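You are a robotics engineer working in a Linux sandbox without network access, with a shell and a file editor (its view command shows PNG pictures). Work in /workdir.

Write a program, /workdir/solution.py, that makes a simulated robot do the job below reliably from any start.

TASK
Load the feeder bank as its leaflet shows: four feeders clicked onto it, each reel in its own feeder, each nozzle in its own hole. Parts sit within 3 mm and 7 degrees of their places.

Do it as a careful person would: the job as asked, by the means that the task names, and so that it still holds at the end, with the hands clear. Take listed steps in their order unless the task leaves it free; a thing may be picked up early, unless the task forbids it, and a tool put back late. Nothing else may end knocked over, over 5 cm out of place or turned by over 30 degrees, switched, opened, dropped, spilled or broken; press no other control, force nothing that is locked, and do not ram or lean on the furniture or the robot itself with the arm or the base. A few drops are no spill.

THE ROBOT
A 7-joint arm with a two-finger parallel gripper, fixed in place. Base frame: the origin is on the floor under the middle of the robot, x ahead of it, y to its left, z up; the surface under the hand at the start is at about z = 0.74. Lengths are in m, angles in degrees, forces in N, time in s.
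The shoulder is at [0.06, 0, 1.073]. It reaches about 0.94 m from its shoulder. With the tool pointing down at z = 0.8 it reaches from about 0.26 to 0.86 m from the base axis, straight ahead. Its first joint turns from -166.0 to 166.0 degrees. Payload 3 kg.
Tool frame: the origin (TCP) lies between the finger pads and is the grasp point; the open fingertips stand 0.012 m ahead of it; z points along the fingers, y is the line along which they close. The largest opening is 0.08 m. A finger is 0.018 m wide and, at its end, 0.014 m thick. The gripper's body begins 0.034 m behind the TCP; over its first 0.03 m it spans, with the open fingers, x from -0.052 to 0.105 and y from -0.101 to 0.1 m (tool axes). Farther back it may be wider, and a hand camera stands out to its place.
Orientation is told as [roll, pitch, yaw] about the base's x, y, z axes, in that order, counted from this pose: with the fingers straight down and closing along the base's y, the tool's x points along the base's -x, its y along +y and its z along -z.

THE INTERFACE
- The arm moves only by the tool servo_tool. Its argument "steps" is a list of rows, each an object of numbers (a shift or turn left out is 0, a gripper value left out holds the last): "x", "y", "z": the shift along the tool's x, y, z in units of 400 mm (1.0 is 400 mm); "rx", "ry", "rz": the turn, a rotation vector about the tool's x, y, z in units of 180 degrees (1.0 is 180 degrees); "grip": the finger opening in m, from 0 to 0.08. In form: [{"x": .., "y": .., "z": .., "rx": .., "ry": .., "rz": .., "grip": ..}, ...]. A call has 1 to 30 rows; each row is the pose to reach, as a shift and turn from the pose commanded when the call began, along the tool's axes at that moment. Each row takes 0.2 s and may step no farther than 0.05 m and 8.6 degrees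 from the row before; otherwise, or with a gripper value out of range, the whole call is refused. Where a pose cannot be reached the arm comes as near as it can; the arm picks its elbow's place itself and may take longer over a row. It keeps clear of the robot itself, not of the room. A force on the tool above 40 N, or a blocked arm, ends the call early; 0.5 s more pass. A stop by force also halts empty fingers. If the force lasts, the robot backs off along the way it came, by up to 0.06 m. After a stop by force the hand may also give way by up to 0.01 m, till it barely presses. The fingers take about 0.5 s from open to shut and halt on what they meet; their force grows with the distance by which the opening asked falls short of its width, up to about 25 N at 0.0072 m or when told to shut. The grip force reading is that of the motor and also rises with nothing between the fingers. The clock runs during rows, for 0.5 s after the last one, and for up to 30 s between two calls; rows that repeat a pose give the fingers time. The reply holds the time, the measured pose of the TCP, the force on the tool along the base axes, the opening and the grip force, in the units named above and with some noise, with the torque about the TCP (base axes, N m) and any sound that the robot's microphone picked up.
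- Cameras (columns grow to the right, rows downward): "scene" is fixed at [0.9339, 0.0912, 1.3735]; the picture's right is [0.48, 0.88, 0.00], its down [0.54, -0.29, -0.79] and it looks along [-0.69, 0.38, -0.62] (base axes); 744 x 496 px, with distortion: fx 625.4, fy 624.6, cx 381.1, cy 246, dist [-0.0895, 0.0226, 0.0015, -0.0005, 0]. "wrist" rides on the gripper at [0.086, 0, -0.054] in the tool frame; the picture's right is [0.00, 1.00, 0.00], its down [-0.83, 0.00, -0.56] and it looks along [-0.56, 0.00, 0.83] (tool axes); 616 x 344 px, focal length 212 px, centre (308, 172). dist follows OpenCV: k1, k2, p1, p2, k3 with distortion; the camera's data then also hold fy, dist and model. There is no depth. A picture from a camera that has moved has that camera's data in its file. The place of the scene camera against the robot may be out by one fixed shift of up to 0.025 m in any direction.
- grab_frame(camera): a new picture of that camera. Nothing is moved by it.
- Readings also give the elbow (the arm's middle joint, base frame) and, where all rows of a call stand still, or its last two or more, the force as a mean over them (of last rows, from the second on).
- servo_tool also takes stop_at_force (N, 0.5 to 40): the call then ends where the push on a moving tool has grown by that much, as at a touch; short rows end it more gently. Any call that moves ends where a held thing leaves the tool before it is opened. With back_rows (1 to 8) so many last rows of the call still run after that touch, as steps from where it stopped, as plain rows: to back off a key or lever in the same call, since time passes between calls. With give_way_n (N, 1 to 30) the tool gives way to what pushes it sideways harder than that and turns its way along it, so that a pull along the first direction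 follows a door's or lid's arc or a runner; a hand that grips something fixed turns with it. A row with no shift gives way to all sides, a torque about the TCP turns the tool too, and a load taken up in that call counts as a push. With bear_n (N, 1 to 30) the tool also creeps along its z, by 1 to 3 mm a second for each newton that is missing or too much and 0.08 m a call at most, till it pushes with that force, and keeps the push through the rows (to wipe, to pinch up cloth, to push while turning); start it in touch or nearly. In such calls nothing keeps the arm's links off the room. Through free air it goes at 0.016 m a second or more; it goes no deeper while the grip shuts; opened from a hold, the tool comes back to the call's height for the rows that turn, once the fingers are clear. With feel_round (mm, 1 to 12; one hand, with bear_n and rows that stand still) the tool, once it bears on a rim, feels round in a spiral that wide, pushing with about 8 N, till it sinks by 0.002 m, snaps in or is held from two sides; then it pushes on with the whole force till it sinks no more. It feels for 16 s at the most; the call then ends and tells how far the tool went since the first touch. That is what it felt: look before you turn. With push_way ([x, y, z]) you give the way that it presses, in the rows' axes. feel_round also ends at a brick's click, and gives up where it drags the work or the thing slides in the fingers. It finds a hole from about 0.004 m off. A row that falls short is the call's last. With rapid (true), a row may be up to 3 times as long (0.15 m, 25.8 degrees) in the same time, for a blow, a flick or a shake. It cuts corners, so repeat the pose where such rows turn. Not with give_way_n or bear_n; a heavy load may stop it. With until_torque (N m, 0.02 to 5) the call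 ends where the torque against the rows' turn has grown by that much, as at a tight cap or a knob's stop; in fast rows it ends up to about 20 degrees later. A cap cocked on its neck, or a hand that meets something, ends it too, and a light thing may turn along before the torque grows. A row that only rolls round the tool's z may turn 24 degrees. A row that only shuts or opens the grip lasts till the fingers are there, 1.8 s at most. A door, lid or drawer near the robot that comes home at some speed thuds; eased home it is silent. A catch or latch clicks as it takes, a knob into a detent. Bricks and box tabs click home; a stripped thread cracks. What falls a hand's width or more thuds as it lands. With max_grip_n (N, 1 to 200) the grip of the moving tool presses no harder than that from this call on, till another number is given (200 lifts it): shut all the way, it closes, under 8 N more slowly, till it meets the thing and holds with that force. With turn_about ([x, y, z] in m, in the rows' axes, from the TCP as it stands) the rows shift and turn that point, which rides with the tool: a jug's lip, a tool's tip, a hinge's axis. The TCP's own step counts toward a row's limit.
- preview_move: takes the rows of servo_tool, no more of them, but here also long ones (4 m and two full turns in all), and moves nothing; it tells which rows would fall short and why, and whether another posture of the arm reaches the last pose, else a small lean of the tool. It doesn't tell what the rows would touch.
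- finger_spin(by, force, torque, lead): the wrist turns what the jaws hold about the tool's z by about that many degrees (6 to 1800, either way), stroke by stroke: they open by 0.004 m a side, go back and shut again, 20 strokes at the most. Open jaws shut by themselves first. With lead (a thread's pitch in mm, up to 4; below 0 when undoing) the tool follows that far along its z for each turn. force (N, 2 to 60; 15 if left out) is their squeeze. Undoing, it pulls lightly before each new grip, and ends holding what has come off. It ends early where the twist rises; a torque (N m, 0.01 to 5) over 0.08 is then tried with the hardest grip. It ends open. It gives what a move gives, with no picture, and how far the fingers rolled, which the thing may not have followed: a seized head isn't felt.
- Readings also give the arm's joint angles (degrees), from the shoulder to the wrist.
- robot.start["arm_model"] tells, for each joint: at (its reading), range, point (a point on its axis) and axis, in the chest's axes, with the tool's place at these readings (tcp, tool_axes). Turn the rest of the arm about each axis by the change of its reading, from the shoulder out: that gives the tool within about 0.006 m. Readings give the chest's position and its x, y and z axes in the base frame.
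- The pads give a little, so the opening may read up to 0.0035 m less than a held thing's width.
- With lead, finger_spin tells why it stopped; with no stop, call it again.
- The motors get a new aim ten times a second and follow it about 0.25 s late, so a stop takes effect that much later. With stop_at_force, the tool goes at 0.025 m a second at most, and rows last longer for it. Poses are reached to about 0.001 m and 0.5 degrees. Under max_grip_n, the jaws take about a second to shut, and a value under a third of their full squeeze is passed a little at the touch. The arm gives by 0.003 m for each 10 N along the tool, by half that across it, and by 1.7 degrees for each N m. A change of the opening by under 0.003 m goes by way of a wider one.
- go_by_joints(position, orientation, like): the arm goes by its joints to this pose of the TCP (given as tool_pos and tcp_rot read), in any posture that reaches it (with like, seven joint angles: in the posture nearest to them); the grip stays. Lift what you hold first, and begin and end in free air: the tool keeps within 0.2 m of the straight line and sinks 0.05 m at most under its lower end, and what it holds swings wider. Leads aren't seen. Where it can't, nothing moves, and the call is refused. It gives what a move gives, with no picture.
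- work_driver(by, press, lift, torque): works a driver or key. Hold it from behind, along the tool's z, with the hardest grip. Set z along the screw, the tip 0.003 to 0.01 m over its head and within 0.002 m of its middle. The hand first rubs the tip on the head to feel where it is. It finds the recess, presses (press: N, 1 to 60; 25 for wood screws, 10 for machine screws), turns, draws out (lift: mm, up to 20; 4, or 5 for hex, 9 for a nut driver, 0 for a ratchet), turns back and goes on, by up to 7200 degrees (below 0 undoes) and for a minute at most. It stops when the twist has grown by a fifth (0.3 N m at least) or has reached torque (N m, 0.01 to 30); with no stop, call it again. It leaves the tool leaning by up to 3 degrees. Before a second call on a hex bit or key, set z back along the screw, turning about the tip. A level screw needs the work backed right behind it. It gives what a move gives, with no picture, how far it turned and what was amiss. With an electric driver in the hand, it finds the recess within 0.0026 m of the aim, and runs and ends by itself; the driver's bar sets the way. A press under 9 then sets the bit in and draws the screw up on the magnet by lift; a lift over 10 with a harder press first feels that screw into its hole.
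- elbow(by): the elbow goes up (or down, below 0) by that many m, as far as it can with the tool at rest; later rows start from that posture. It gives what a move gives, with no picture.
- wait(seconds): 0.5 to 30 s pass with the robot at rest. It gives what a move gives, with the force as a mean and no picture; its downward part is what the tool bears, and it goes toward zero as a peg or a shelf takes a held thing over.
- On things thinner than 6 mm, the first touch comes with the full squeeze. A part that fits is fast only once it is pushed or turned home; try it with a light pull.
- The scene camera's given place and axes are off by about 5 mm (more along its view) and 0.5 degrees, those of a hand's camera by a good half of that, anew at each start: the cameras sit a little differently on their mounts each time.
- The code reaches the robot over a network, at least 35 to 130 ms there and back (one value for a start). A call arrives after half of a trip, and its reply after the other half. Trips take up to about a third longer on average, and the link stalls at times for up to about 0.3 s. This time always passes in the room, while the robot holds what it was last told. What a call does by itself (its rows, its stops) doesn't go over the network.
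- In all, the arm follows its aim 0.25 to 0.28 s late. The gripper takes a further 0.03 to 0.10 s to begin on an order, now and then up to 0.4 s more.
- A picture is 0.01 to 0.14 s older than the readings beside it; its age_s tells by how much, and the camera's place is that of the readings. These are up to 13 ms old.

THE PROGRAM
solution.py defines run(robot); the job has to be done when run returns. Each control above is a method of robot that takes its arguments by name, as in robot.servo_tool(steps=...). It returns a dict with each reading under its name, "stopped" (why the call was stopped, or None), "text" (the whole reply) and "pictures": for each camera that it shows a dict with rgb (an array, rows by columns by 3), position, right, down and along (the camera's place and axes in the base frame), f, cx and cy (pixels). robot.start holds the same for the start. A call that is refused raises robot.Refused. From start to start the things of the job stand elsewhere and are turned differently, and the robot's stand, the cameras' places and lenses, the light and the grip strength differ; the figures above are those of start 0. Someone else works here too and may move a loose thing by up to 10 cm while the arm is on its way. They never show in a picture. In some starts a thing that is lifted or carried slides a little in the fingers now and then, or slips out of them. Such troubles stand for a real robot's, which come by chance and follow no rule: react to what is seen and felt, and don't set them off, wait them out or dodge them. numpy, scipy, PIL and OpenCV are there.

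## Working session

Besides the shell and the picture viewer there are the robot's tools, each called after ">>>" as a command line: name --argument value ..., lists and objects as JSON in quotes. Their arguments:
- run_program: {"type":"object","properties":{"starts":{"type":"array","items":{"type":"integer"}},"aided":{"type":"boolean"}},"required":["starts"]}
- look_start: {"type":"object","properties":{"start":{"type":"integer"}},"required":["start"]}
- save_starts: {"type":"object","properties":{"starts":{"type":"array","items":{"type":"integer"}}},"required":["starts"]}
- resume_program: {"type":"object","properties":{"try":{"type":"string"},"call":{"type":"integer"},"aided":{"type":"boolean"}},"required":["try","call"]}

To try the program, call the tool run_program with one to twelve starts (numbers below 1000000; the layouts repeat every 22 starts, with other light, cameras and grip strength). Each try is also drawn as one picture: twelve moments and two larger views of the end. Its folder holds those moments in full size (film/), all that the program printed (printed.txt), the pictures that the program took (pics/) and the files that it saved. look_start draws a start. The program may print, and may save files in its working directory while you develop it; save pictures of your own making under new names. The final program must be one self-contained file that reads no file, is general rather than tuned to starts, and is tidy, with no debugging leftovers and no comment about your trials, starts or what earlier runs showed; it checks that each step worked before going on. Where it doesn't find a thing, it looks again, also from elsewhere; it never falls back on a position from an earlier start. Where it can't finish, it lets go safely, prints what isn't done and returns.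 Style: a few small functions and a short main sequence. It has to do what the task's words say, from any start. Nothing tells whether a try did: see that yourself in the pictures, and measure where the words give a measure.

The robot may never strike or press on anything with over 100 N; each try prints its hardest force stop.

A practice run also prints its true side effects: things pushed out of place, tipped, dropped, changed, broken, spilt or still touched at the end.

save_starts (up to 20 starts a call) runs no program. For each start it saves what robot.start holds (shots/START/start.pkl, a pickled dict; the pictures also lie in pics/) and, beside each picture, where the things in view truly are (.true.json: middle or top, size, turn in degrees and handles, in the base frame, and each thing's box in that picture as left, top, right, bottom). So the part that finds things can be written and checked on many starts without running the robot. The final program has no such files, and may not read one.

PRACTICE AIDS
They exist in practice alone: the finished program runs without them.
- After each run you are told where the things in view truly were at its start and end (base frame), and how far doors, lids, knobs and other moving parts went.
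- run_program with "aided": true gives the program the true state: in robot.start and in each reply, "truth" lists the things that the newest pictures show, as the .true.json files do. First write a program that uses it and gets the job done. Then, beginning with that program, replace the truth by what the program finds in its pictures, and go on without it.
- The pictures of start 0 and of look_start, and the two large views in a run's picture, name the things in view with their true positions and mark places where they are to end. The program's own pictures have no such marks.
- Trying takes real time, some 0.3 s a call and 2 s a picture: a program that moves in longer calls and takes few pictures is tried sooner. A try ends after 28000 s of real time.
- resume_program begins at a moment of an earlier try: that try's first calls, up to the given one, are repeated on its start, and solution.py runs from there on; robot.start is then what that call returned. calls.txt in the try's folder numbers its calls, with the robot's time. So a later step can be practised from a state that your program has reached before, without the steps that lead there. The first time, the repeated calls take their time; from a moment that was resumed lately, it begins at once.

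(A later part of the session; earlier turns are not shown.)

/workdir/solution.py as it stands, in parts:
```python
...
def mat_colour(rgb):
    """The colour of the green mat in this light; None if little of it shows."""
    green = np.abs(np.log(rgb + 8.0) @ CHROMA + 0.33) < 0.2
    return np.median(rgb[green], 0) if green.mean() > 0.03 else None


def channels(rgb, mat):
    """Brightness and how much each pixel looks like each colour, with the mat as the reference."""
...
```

```bash
cd /workdir; sed -n 951,1386p solution.py; ls runs/069_start150 runs/069_start150/film; ls runs/069_start150/pics | tail
```

```text
LYING, PROPPED = collar(98), collar(35)
FALLEN = [collar(tilt, LYING) for tilt in (98, 84, 70)]
HANGING = Grasp(across(0, 57, 0, 90), 0.011, 0)
PINCHES = [pinch(*key) for key in itertools.product(range(0, 360, 15), (45, 55, 63, 70), (5, 8, 11), FLIPS)]
GRASPS = {
    "feeder": usable("feeder", askew([
        Grasp(across(y, z, lean, flip), 0.018, abs(y + 5) / 30 + abs(lean) / 30 + abs(z - 41) / 15 + (flip < 0) / 3)
        for y, z, lean, flip in itertools.product((-45, -25, -5, 15), (45, 41), (-30, -15, 0, 15, 30, 45), FLIPS)] + [
        Grasp(turn(y=180) @ across(y, -4, lean, flip), 0.018, 2 + abs(y + 5) / 30 + abs(lean) / 30)
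        for y, lean, flip in itertools.product((-30, -5, 20), range(-45, 46, 15), FLIPS)]) + [
        Grasp(shift(z=0.0225) @ turn(y=90 * side) @ across(y, dip(lean) + lift - 9, lean, flip), 0.045,
              abs(y + 36) / 30 + abs(lean - 25) / 60 + lift / 4)
        for side, y, lean, lift, flip
        in itertools.product(SIDES, (-67, -36, -15, 10, 35, 62), (-15, 5, 18, 30), (1.5, 6, 10), FLIPS)]),
    "reel": askew([Grasp(turn(x=lean) @ across(0, z, 0, flip), 0.011, abs(lean) / 30 + (z - 41) / 4)
                   for lean, z, flip in itertools.product(range(-60, 61, 15), (41, 54), FLIPS)]),
    "nozzle": [Grasp(turn(z=spin) @ across(-y, 21 + dip(lean), lean, flip), 0.008, lean / 25 + y // 6)
               for spin in range(0, 360, 15) for lean, y in ((0, 0), (20, 3), (40, 3), (40, 6)) for flip in FLIPS[:1 + lean]]
    + [Grasp(turn(z=spin) @ across(0, 14, -98 + lean, flip) @ shift(z=-0.0095), 0.0155, 2 + abs(lean) / 20)
       for spin, lean, flip in itertools.product((0, -9, 9), (0, -20, 20), FLIPS)]
    + [Grasp(across(0, 16, -tilt, flip) @ shift(z=-0.009), 0.032, 4) for tilt in (94, 102) for flip in (0, 180)],
}
PRESSES = {kind: [Grasp(across(y, top + 5 + dip(lean), lean, flip), 0, abs(lean) / 20)
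                  for lean in (0, -15, 15, -30, 30) for flip in FLIPS] for kind, y, top in (("feeder", -5, 42), ("reel", 0, 50))}
POKES = [(lean / 20, turn(z=bearing) @ turn(y=lean) @ turn(z=roll) @ DOWN)
         for lean, roll in [(0, 0), *itertools.product((20, 40), (0, 90, 180, 270))] for bearing in range(0, 360, 45)]


def play(hand, width, others):
    """The room (m) that each open finger can leave to the thing while it keeps about as much to the others."""
    room = 0
    for spare, share in ((0.25, 1), (3.2, 1.8), (7, 4), (13, 7)):
        if gaps([hand @ part for part in fingers(width + 2 * spare * MM)], others + [TABLE_TOP]).min() < 0:
            break
        room = share * MM
    return room


def effort(chain, pose, grasp, others):
    """How awkward it is to hold a thing at this pose; endless where the hand does not fit or cannot reach."""
    hand, solid = pose @ grasp.pose, others + [TABLE_TOP]
    body = gaps([hand @ shift(z=-back) @ part for back in (0, BACK) for part in HAND], solid).min()
    room = body > 3 and play(hand, grasp.width, others)
    joints = chain.solve(hand) if room else None
    backed = chain.solve(shift(z=0.02) @ hand @ shift(z=-BACK), joints) if joints is not None else None
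    if backed is None:
        return np.inf
    wrist = gaps([chain.forearm(joints)] + [hand @ part for part in HAND[-2:]], solid, 60).min()
    if wrist < 12:
        return np.inf
    return MM / room + 10 / min(body, 30) + 30 / min(wrist, 60) - 0.97 + max(chain.strain(joints), chain.strain(backed))


def plan(scene, thing, goals, limit=12, grasps=None):
    """The cheapest move of a thing to one of the goals, which are (cost, pose); None if none is under the limit."""
    chain, others, best = scene.arm.chain, scene.obstacles(thing), None
    goals = sorted(goals, key=lambda goal: goal[0])
    for grasp in sorted(grasps or GRASPS[thing.kind], key=lambda grasp: grasp.cost):
        if not goals or grasp.cost + goals[0][0] > limit:
            break
        eye = (thing.pose @ grasp.pose @ shift(z=-BACK) @ scene.mount)[:3, 3]
        pick_cost = grasp.cost + effort(chain, thing.pose, grasp, others) + hidden(thing.middle()[None], eye, others)[0]
        for goal_cost, goal in goals:
            if pick_cost + goal_cost < limit:
                cost = pick_cost + goal_cost + effort(chain, goal, grasp.then or grasp, others)
                if cost < limit:
                    best, limit = Move(cost, thing, grasp, goal), cost - 0.15
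    return best


def seats(scene, thing, place):
    """The poses in which a part fills its place; a reel is to keep its face and its turn where it can."""
    goal = scene.bank.pose @ place
    if thing.kind == "nozzle":
        return [(0, goal @ turn(z=spin)) for spin in range(0, 360, 15)]
    if thing.kind == "reel":
        facing = goal @ turn(z=180 * (thing.pose[:3, 0] @ goal[:3, 0] < 0))
        return [(flip / 60 + abs(roll) / 5, facing @ turn(z=flip) @ turn(x=roll))
                for flip in (0, 180) for roll in (0, -15, 15, -30, 30)]
    return [(0, goal)]


def stopovers(scene, thing, rest, onward):
    """Poses on free mat in which a part can wait, costed by how well it can be taken on to the onward goals."""
    chain, others = scene.arm.chain, scene.obstacles(thing)
    grasps = [grasp for grasp in GRASPS[thing.kind] if not grasp.then
              and gaps([shift(z=TABLE) @ rest @ grasp.pose @ part for part in HAND], [TABLE_TOP]).min() > 10]
    costs = [(grasp.cost + effort(chain, goal, grasp, others), grasp) for grasp in grasps for _, goal in onward[:1]]
    best = [entry for entry in sorted(costs, key=lambda entry: entry[0]) if entry[0] < np.inf][:3]
    goals = []
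    for (spot_cost, spot), yaw in itertools.product(scene.free_spots(thing), range(0, 360, 30)):
        pose = shift(*spot) @ turn(z=yaw) @ rest
        if gaps(thing.boxes(pose), others).min() > 20:
            goals.append((spot_cost + min((effort(chain, pose, grasp, others) + cost - best[0][0] for cost, grasp in best),
                                          default=0), pose))
    return goals


def ledges(scene):
    """Poses beside the reel stand in which a lying nozzle's stem overhangs the stand's edge."""
    return [(0, stand.pose @ turn(z=yaw) @ shift(x, half + 0.0105, -0.016) @ SHAPES["green nozzle"].rests[1])
            for stand in scene.named("reel stand") for yaw, half in ((0, 0.093), (90, 0.068), (180, 0.093), (270, 0.068))
            for x in (0, -0.05, 0.05)]


def holds(thing):
    return GRASPS[thing.kind] + (PINCHES if thing.kind == "reel" else [])


def takeable(chain, thing, pose, others):
    return any(grasp.cost + effort(chain, pose, grasp, others) < 8 for grasp in holds(thing) if grasp.cost < 7)


def detour(scene, thing, place):
    """A move that leaves the part upright on free mat, or failing that lying there as it lies now."""
    rests = thing.shape.rests
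    for rest in (rests[0], max(rests, key=lambda rest: rest[2, :3] @ thing.pose[2, :3])):
        if move := plan(scene, thing, stopovers(scene, thing, rest, seats(scene, thing, place)), grasps=holds(thing)):
            return move
    return None


def pokes(thing, way):
    """The poses of the shut fingers just behind a part that is to be pushed one way."""
    for (cost, hand), rise, aside in itertools.product(POKES, (-4, 5, 14), (0, -6, 6)):
        lowest = apply(hand, block((-9, 9), (-14, 14), (0,)))[:, 2].min()
        tip = thing.middle() + np.cross(way, [0, 0, aside * MM]) + [0, 0, rise * MM - lowest]
        track = [shift(*tip - way * back) @ hand @ shift(z=-0.013) for back in np.arange(0, 0.12, 0.004)]
        apart = gaps([pose @ part for pose in track for part in fingers(0)], thing.boxes(), 5).reshape(len(track), -1).min(1)
        if apart[0] < -3 and apart[-1] > 3:
            yield Grasp(inv(thing.pose) @ track[np.argmax(apart > 3)], 0, cost + rise / 10 + abs(aside) / 6)


def shove(scene, thing):
    """The shortest push toward free mat that slides a part to where it can be taken."""
    chain, others = scene.arm.chain, scene.obstacles(thing)
    touch = min(gaps(thing.boxes(), others).min(), 0) - 2
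    for length, angle in itertools.product((0.02, 0.04, 0.06, 0.08, 0.11, 0.15, 0.2), range(0, 360, 20)):
        way = turn(z=heading(thing.pose[:3, 1]) + angle)[:3, 0]
        track = [shift(*way * along) @ thing.pose for along in np.linspace(0, length, 8)]
        if (scene.bench.inset(thing.middle() + way * length) > min(0.06, scene.bench.inset(thing.middle()) + length / 2)
                and gaps([part for pose in track for part in thing.boxes(pose)], others).min() > touch
                and takeable(chain, thing, shift(*way * (length - 0.012)) @ thing.pose, others)):
            free = [poke for poke in pokes(thing, way)
                    if gaps([pose @ poke.pose @ part for pose in track for part in HAND + fingers(0)], others).min() > 1]
            if free and (move := plan(scene, thing, [(0, track[-1])], grasps=free)):
                return move
    return None


def enter(arm, hand, way):
    """Creeps along a way in to a pose, or a little to either side where it meets something; returns the pose taken."""
    for side in (0, 1, -1, 2, -2):
        aim = hand @ shift(y=side * MM)
        arm.jump(shift(*-way) @ aim)
        if arm.creep(aim):
            return aim
        arm.creep(shift(*-way) @ aim, 0.04)
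    raise Trouble("the way in is blocked")


def pick(scene, thing, grasp):
    arm = scene.arm
    opening = grasp.width + 2 * play(thing.pose @ grasp.pose, grasp.width, scene.obstacles(thing))
    arm.grip(opening)
    arm.travel(thing.pose @ grasp.pose @ shift(z=-BACK), scene.obstacles())
    thing.pose = scene.confirm(thing, scene.snap())
    hand = thing.pose @ grasp.pose
    enter(arm, hand, hand[:3, 2] * 0.03)
    arm.grip(0)
    hold = grasp.then or grasp
    if not 0.85 * hold.width < arm.opening < grasp.width + 3 * MM:
        arm.grip(opening)
        raise Trouble(f"the fingers have not closed on the {thing.name}")
    arm.held, arm.grasp, arm.origin = thing, hold, thing.pose
    arm.slide([0, 0, 0.09 if hold is HANGING else 0.03])


def regard(arm, view):
    """Corrects the grasp if the view shows that a feeder, held by its sides, has slid in the fingers."""
    if arm.held.kind == "feeder" and arm.opening < 0.025:
        kept = fit(Thing("held feeder", arm.held.pose), [view], [], (0.6, 0.5, 0.6, 0.3, 0.6, 0.3), 3, frame=arm.pose)
        slid = [Thing("held feeder", arm.pose @ shift(x, 0, z) @ inv(arm.grasp.pose))
                for x in (0, -0.01, 0.01) for z in (0, 0.01)]
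        scores = [fit(seen, [view], [], (6, 0.5, 6, 0.3, 8, 0.3), frame=arm.pose)
                  - 7 * np.linalg.norm((seen.pose - arm.held.pose)[:3, 3]) for seen in slid]
        if max(scores) > max(kept + 0.05, 0.52):
            arm.grasp = dataclasses.replace(arm.grasp, pose=inv(slid[np.argmax(scores)].pose) @ arm.pose)


def bring(scene, goal):
    """Carries the held thing over a goal, checks the grasp, and gives the view from there."""
    arm = scene.arm
    arm.travel(shift(z=HOVER) @ goal @ arm.grasp.pose, scene.obstacles(arm.held))
    view = scene.snap()
    regard(arm, view)
    arm.jump(shift(z=HOVER) @ goal @ arm.grasp.pose)
    return view


def lower(arm, goal):
    """Lowers the held thing until it rests at the goal, which it does early if it has slid down in the fingers."""
    aim = enter(arm, shift(z=0.022) @ goal @ arm.grasp.pose, np.array([0, 0, 0.022 - HOVER]))
    if arm.creep(shift(z=-0.01) @ aim):
        arm.bear(3, 0.022)


def insert(arm, goal):
    """Brings the held thing's pins or tip home in their holes, and feels for the holes where it misses them."""
    hand, clicks = goal @ arm.grasp.pose, arm.clicks
    force, slack = (8, 0.0035) if arm.held.kind == "feeder" else (3, 0.007)

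    def home():
        return arm.clicks > clicks or (arm.pose - hand)[2, 3] < slack

    for offset in (0, 4, -4):
        aim = shift(*np.cross(hand[:3, 1], [0, 0, offset * MM])) @ hand
        arm.creep(shift(z=0.02) @ aim, 0.015)
        if arm.creep(shift(z=0.004) @ aim, 0.004):
            arm.bear(force, 0.014)
        if not home():
            arm.feel()
            arm.bear(force, 0.014)
        if home():
            return
        arm.slide([0, 0, 0.012])
    raise Trouble(f"the {arm.held.name} does not go in")


def release(scene, load):
    """Opens the fingers while they still push down a little, and backs off."""
    arm, thing = scene.arm, scene.arm.held
    arm.ease(load)
    arm.grip(0, 5)
    arm.held = None
    arm.grip(arm.grasp.width + 2 * max(play(arm.pose, arm.grasp.width, scene.obstacles(thing)), 1.6 * MM))
    arm.creep(arm.pose @ shift(z=-0.024), 0.008)
    arm.creep(arm.pose @ shift(z=0.024 - BACK), 0.04)


def put_down(scene, goal):
    thing = scene.arm.held
    bring(scene, goal)
    lower(scene.arm, goal)
    release(scene, 1)
    thing.pose = shift(*(thing.pose - goal)[:2, 3]) @ goal
    thing.pose = scene.confirm(thing, scene.snap())


def put_in(scene, goal):
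    thing = scene.arm.held
    scene.confirm(scene.bank, bring(scene, goal), 0.003)
    (lower if thing.kind == "reel" else insert)(scene.arm, goal)
    release(scene, 5 if thing.kind == "feeder" else 1)
    thing.pose = goal
    scene.confirm(thing, scene.snap(), 0.004)


def mount(scene, move):
    pick(scene, move.thing, move.grasp)
    put_in(scene, move.goal)


def set_aside(scene, move):
    pick(scene, move.thing, move.grasp)
    put_down(scene, move.goal)


def prop_up(scene, move):
    """Lets an edge turn a fallen nozzle in the lightly shut fingers, far enough for the hand to stand it up."""
    arm, thing = scene.arm, move.thing
    pick(scene, thing, move.grasp)
    bring(scene, move.goal)
    arm.creep(shift(z=0.02) @ move.goal @ arm.grasp.pose, 0.015)
    arm.grip(0, 4)
    arm.creep(move.goal @ arm.grasp.pose, 0.004)
    arm.grip(0)
    arm.grasp = PROPPED
    arm.creep(shift(z=0.04) @ arm.pose @ shift(-0.01), 0.02)
    halfway = shift(z=0.007)
    if move := plan(scene, thing, seats(scene, thing, halfway @ dict(PLACES)[thing.name]), grasps=[PROPPED]):
        put_in(scene, inv(halfway) @ move.goal)
    elif move := plan(scene, thing, stopovers(scene, thing, np.eye(4), []), grasps=[PROPPED]):
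        put_down(scene, move.goal)
    else:
        raise Trouble(f"there is no room to stand the {thing.name} up")


def push(scene, move):
    """Slides a part along with the shut fingers, and looks where it has ended up."""
    arm, thing, hand = scene.arm, move.thing, move.thing.pose @ move.grasp.pose
    arm.grip(0)
    arm.travel(hand @ shift(z=-BACK), scene.obstacles())
    if arm.creep(hand @ shift(z=-0.03), 0.03) and arm.creep(hand):
        arm.creep(move.goal @ move.grasp.pose)
        thing.pose = arm.pose @ inv(move.grasp.pose)
    arm.creep(arm.pose @ shift(z=-BACK), 0.02)
    let_go(scene)
    scene.survey()


def attempt(action, scene, move):
    """Carries out a move; a grasp that leads to trouble is less likely to be chosen again."""
    move.grasp.cost += 0.6
    scene.suspect, scene.fresh = move.thing, False
    action(scene, move)
    move.grasp.cost -= 0.6
    scene.suspect = None


def seated(scene):
    """The parts that sit in their places, by the number of the place."""
    return {index: thing for index, (name, place) in enumerate(PLACES) for thing in scene.named(name)
            if np.linalg.norm((scene.bank.pose @ place - thing.pose)[:3, 3]) < 0.005}


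def advance(scene, parts, place):
    """Mounts one of the parts, or else stands one up or moves it to free ground; tells whether any could be moved."""
    for thing in parts:
        if thing.kind == "nozzle" and thing.pose[2, 2] < 0.6 and (move := plan(scene, thing, ledges(scene), grasps=FALLEN)):
            attempt(prop_up, scene, move)
            return True
    direct = [move for thing in parts if (move := plan(scene, thing, seats(scene, thing, place)))]
    if direct:
        attempt(mount, scene, min(direct, key=lambda move: move.cost))
        return True
    for thing in parts:
        if move := detour(scene, thing, place):
            attempt(set_aside, scene, move)
            return True
    return False


def make_room(scene, thing):
    """Sets aside a loose part that keeps the hand from taking this one; tells whether there was any."""
    loose = [other for other in scene.things if other.name in dict(PLACES) and other not in [thing, *seated(scene).values()]]
    near = {other: gap for other in loose if (gap := gaps(other.boxes(), thing.boxes(), 90).min()) < 90}
    if takeable(scene.arm.chain, thing, thing.pose, scene.obstacles(thing, *near)):
        for other in sorted(near, key=near.get):
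            if move := detour(scene, other, dict(PLACES)[other.name]):
                attempt(set_aside, scene, move)
                return True
    return False


def dislodge(scene, fallen):
    """Pushes one of the fallen parts, the flattest first, to where it can be taken; tells whether any could be pushed."""
    for thing in sorted(fallen, key=lambda thing: -abs(thing.pose[2, 0])):
        if (thing.kind != "reel" or abs(thing.pose[2, 0]) > 0.95) and (move := shove(scene, thing)):
            attempt(push, scene, move)
            return True
    return False


def fill(scene, index):
    """Fills one place, with a fallen part rather than a standing one."""
    name, place = PLACES[index]
    for _ in range(6):
        loose = [thing for thing in scene.named(name) if thing not in seated(scene).values()]
        stowed = [thing for thing in loose if any(alike(thing.pose, slot, 0.008, 10) for slot in scene.slots(name))]
        fallen = [thing for thing in loose if thing not in stowed]
        if not (advance(scene, fallen, place) or advance(scene, stowed, place)
                or any(make_room(scene, thing) for thing in loose) or scene.fresh and dislodge(scene, fallen)):
            break
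        if index in seated(scene):
            return
    raise Trouble(f"no {name} can be taken to its place")


def secure(scene):
    """Once all feeders are on the bank, presses on them or their reels until all have been heard to click in."""
    arm, filled = scene.arm, [PLACES[index] for index in seated(scene)]
    parts = [Thing(name, scene.bank.pose @ place) for name, place in filled if "nozzle" not in name]
    for force, part in itertools.product((6, 12), parts):
        if arm.clicks < len(LANES) <= len(parts) and (move := plan(scene, part, [(0, part.pose)], grasps=PRESSES[part.kind])):
            hand = part.pose @ move.grasp.pose
            arm.grip(0)
            arm.travel(hand @ shift(z=-0.03), scene.obstacles())
            arm.creep(hand, 0.01)
            arm.bear(force, 0.015)
            arm.creep(hand @ shift(z=-0.04), 0.02)
    if arm.clicks < len(LANES) and len(parts) == 2 * len(LANES):
        print("A feeder was pressed home but not heard to click.")
        arm.clicks = len(LANES)


def free_nozzles(scene):
    """Moves aside any nozzle that the loaded bank would make hard to get at."""
    later = copy.copy(scene)
    later.things = [thing for thing in scene.things if thing.kind not in ("feeder", "reel")]
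    later.things += [Thing(name, scene.bank.pose @ place) for name, place in PLACES if "nozzle" not in name]
    for name, place in PLACES:
        for thing in scene.named(name) if "nozzle" in name else []:
            now = thing not in seated(scene).values() and plan(scene, thing, [(0, thing.pose)])
            if now and not plan(later, thing, [(0, thing.pose)], now.cost + 3) and (move := detour(scene, thing, place)):
                attempt(set_aside, scene, move)


def let_go(scene):
    """Puts back what is in the hand and backs away."""
    arm = scene.arm
    with contextlib.suppress(Trouble, arm.robot.Refused):
        if arm.held and effort(arm.chain, arm.origin, arm.grasp, scene.obstacles(arm.held)) < np.inf:
            arm.slide([0, 0, 0.02])
            bring(scene, arm.origin)
            lower(arm, arm.origin)
    with contextlib.suppress(Trouble, arm.robot.Refused):
        if arm.held:
            arm.slide([0, 0, -0.06], 0.002, stop_at_force=3)
            release(scene, 1)
    arm.held = None
    with contextlib.suppress(Trouble, arm.robot.Refused):
        arm.slide([0, 0, 0.05])
        arm.travel(overhead(0.55, arm.bearing()), scene.obstacles() or [UNSEEN])


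def run(robot):
    scene, troubles = Scene(Arm(robot)), Counter()
    while troubles.total() < 14 and max(troubles.values(), default=0) < 4:
        try:
            scene.survey()
            secure(scene)
            if len(seated(scene)) == len(PLACES):
                break
            free_nozzles(scene)
            for index in range(len(PLACES)):
                if index not in seated(scene):
                    fill(scene, index)
                    secure(scene)
            troubles["a part does not stay in place"] += 1
        except (Trouble, robot.Refused) as trouble:
            print(f"Looking again: {trouble}.")
            troubles[str(trouble), len(seated(scene))] += 1
            let_go(scene)
    undone = [name for index, (name, _) in enumerate(PLACES) if index not in seated(scene)]
    print("Not in place: " + ", ".join(undone) + "." if undone else "The bank is loaded.")
runs/069_start150:
calls.txt
film
film.png
pics
printed.txt
solution.py

runs/069_start150/film:
00_0s.png
01_24s.png
02_83s.png
03_105s.png
04_138s.png
05_171s.png
06_271s.png
07_335s.png
08_417s.png
09_514s.png
10_703s.png
11_788s.png
712_wrist.json
712_wrist.png
714_wrist.json
714_wrist.png
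721_wrist.json
721_wrist.png
723_wrist.json
723_wrist.png
725_wrist.json
725_wrist.png
```

```bash
cd /workdir; cat > endview.py <<'EOF'
import sys, glob, json, numpy as np, cv2
import solution as S
# top view of the bank at the end of each try, from the try's last wrist pictures
tiles=[]
for d in sorted(glob.glob('runs/%s_start*'%sys.argv[1])):
    ps=sorted(glob.glob(d+'/pics/*_wrist.png'),key=lambda p:int(p.split('/')[-1].split('_')[0]))[-6:]
    best=None
    for p in ps:
        im=cv2.imread(p); rgb=im[...,::-1]
        m=S.mat_colour(rgb)
        if m is None: continue
        ch=S.channels(rgb,m)
        s=np.minimum(np.minimum(cv2.blur(ch['blue'],(130,100)),cv2.blur(ch['red'],(130,100))),cv2.blur(ch['yellow'],(130,100)))
        s=cv2.GaussianBlur(s,(0,0),15)
        y,x=np.unravel_index(s.argmax(),s.shape)
        sc=-abs(x-308)+ (1000 if p==ps[1] else 0)
        if best is None or sc>best[0]: best=(sc,im,x,y)
    _,im,x,y=best
    t=cv2.resize(im[0:300,158:458],(480,480),interpolation=cv2.INTER_CUBIC)
    cv2.putText(t,d.split('start')[1],(5,25),0,0.9,(0,255,255),2)
    tiles.append(t)
while len(tiles)%4: tiles.append(tiles[0]*0)
cv2.imwrite('v.png',np.vstack([np.hstack(tiles[i:i+4]) for i in range(0,len(tiles),4)]))
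EOF
python endview.py 069; cat runs/069_start150/pics/725_wrist.json; ls shots | head -50; ls v | head
```

```text
{"position": [0.5409, 0.6257, 1.1237], "right": [0.7593, -0.6507, -0.0031], "down": [-0.5362, -0.6285, 0.5633], "along": [-0.3685, -0.4261, -0.8262], "f": 212.2, "cx": 308.0, "cy": 172.0, "age_s": 0.019}0
1
10
103
11
12
125
13
14
15
16
17
18
19
2
20
21
22
23
24
25
26
27
28
29
3
30
31
32
33
34
35
36
37
38
39
4
5
6
7
8
9
039_start76.png
039_start80.png
TR.pkl
a.png
a.txt
b.png
c.png
c00.pkl
c01.pkl
c02.pkl
```

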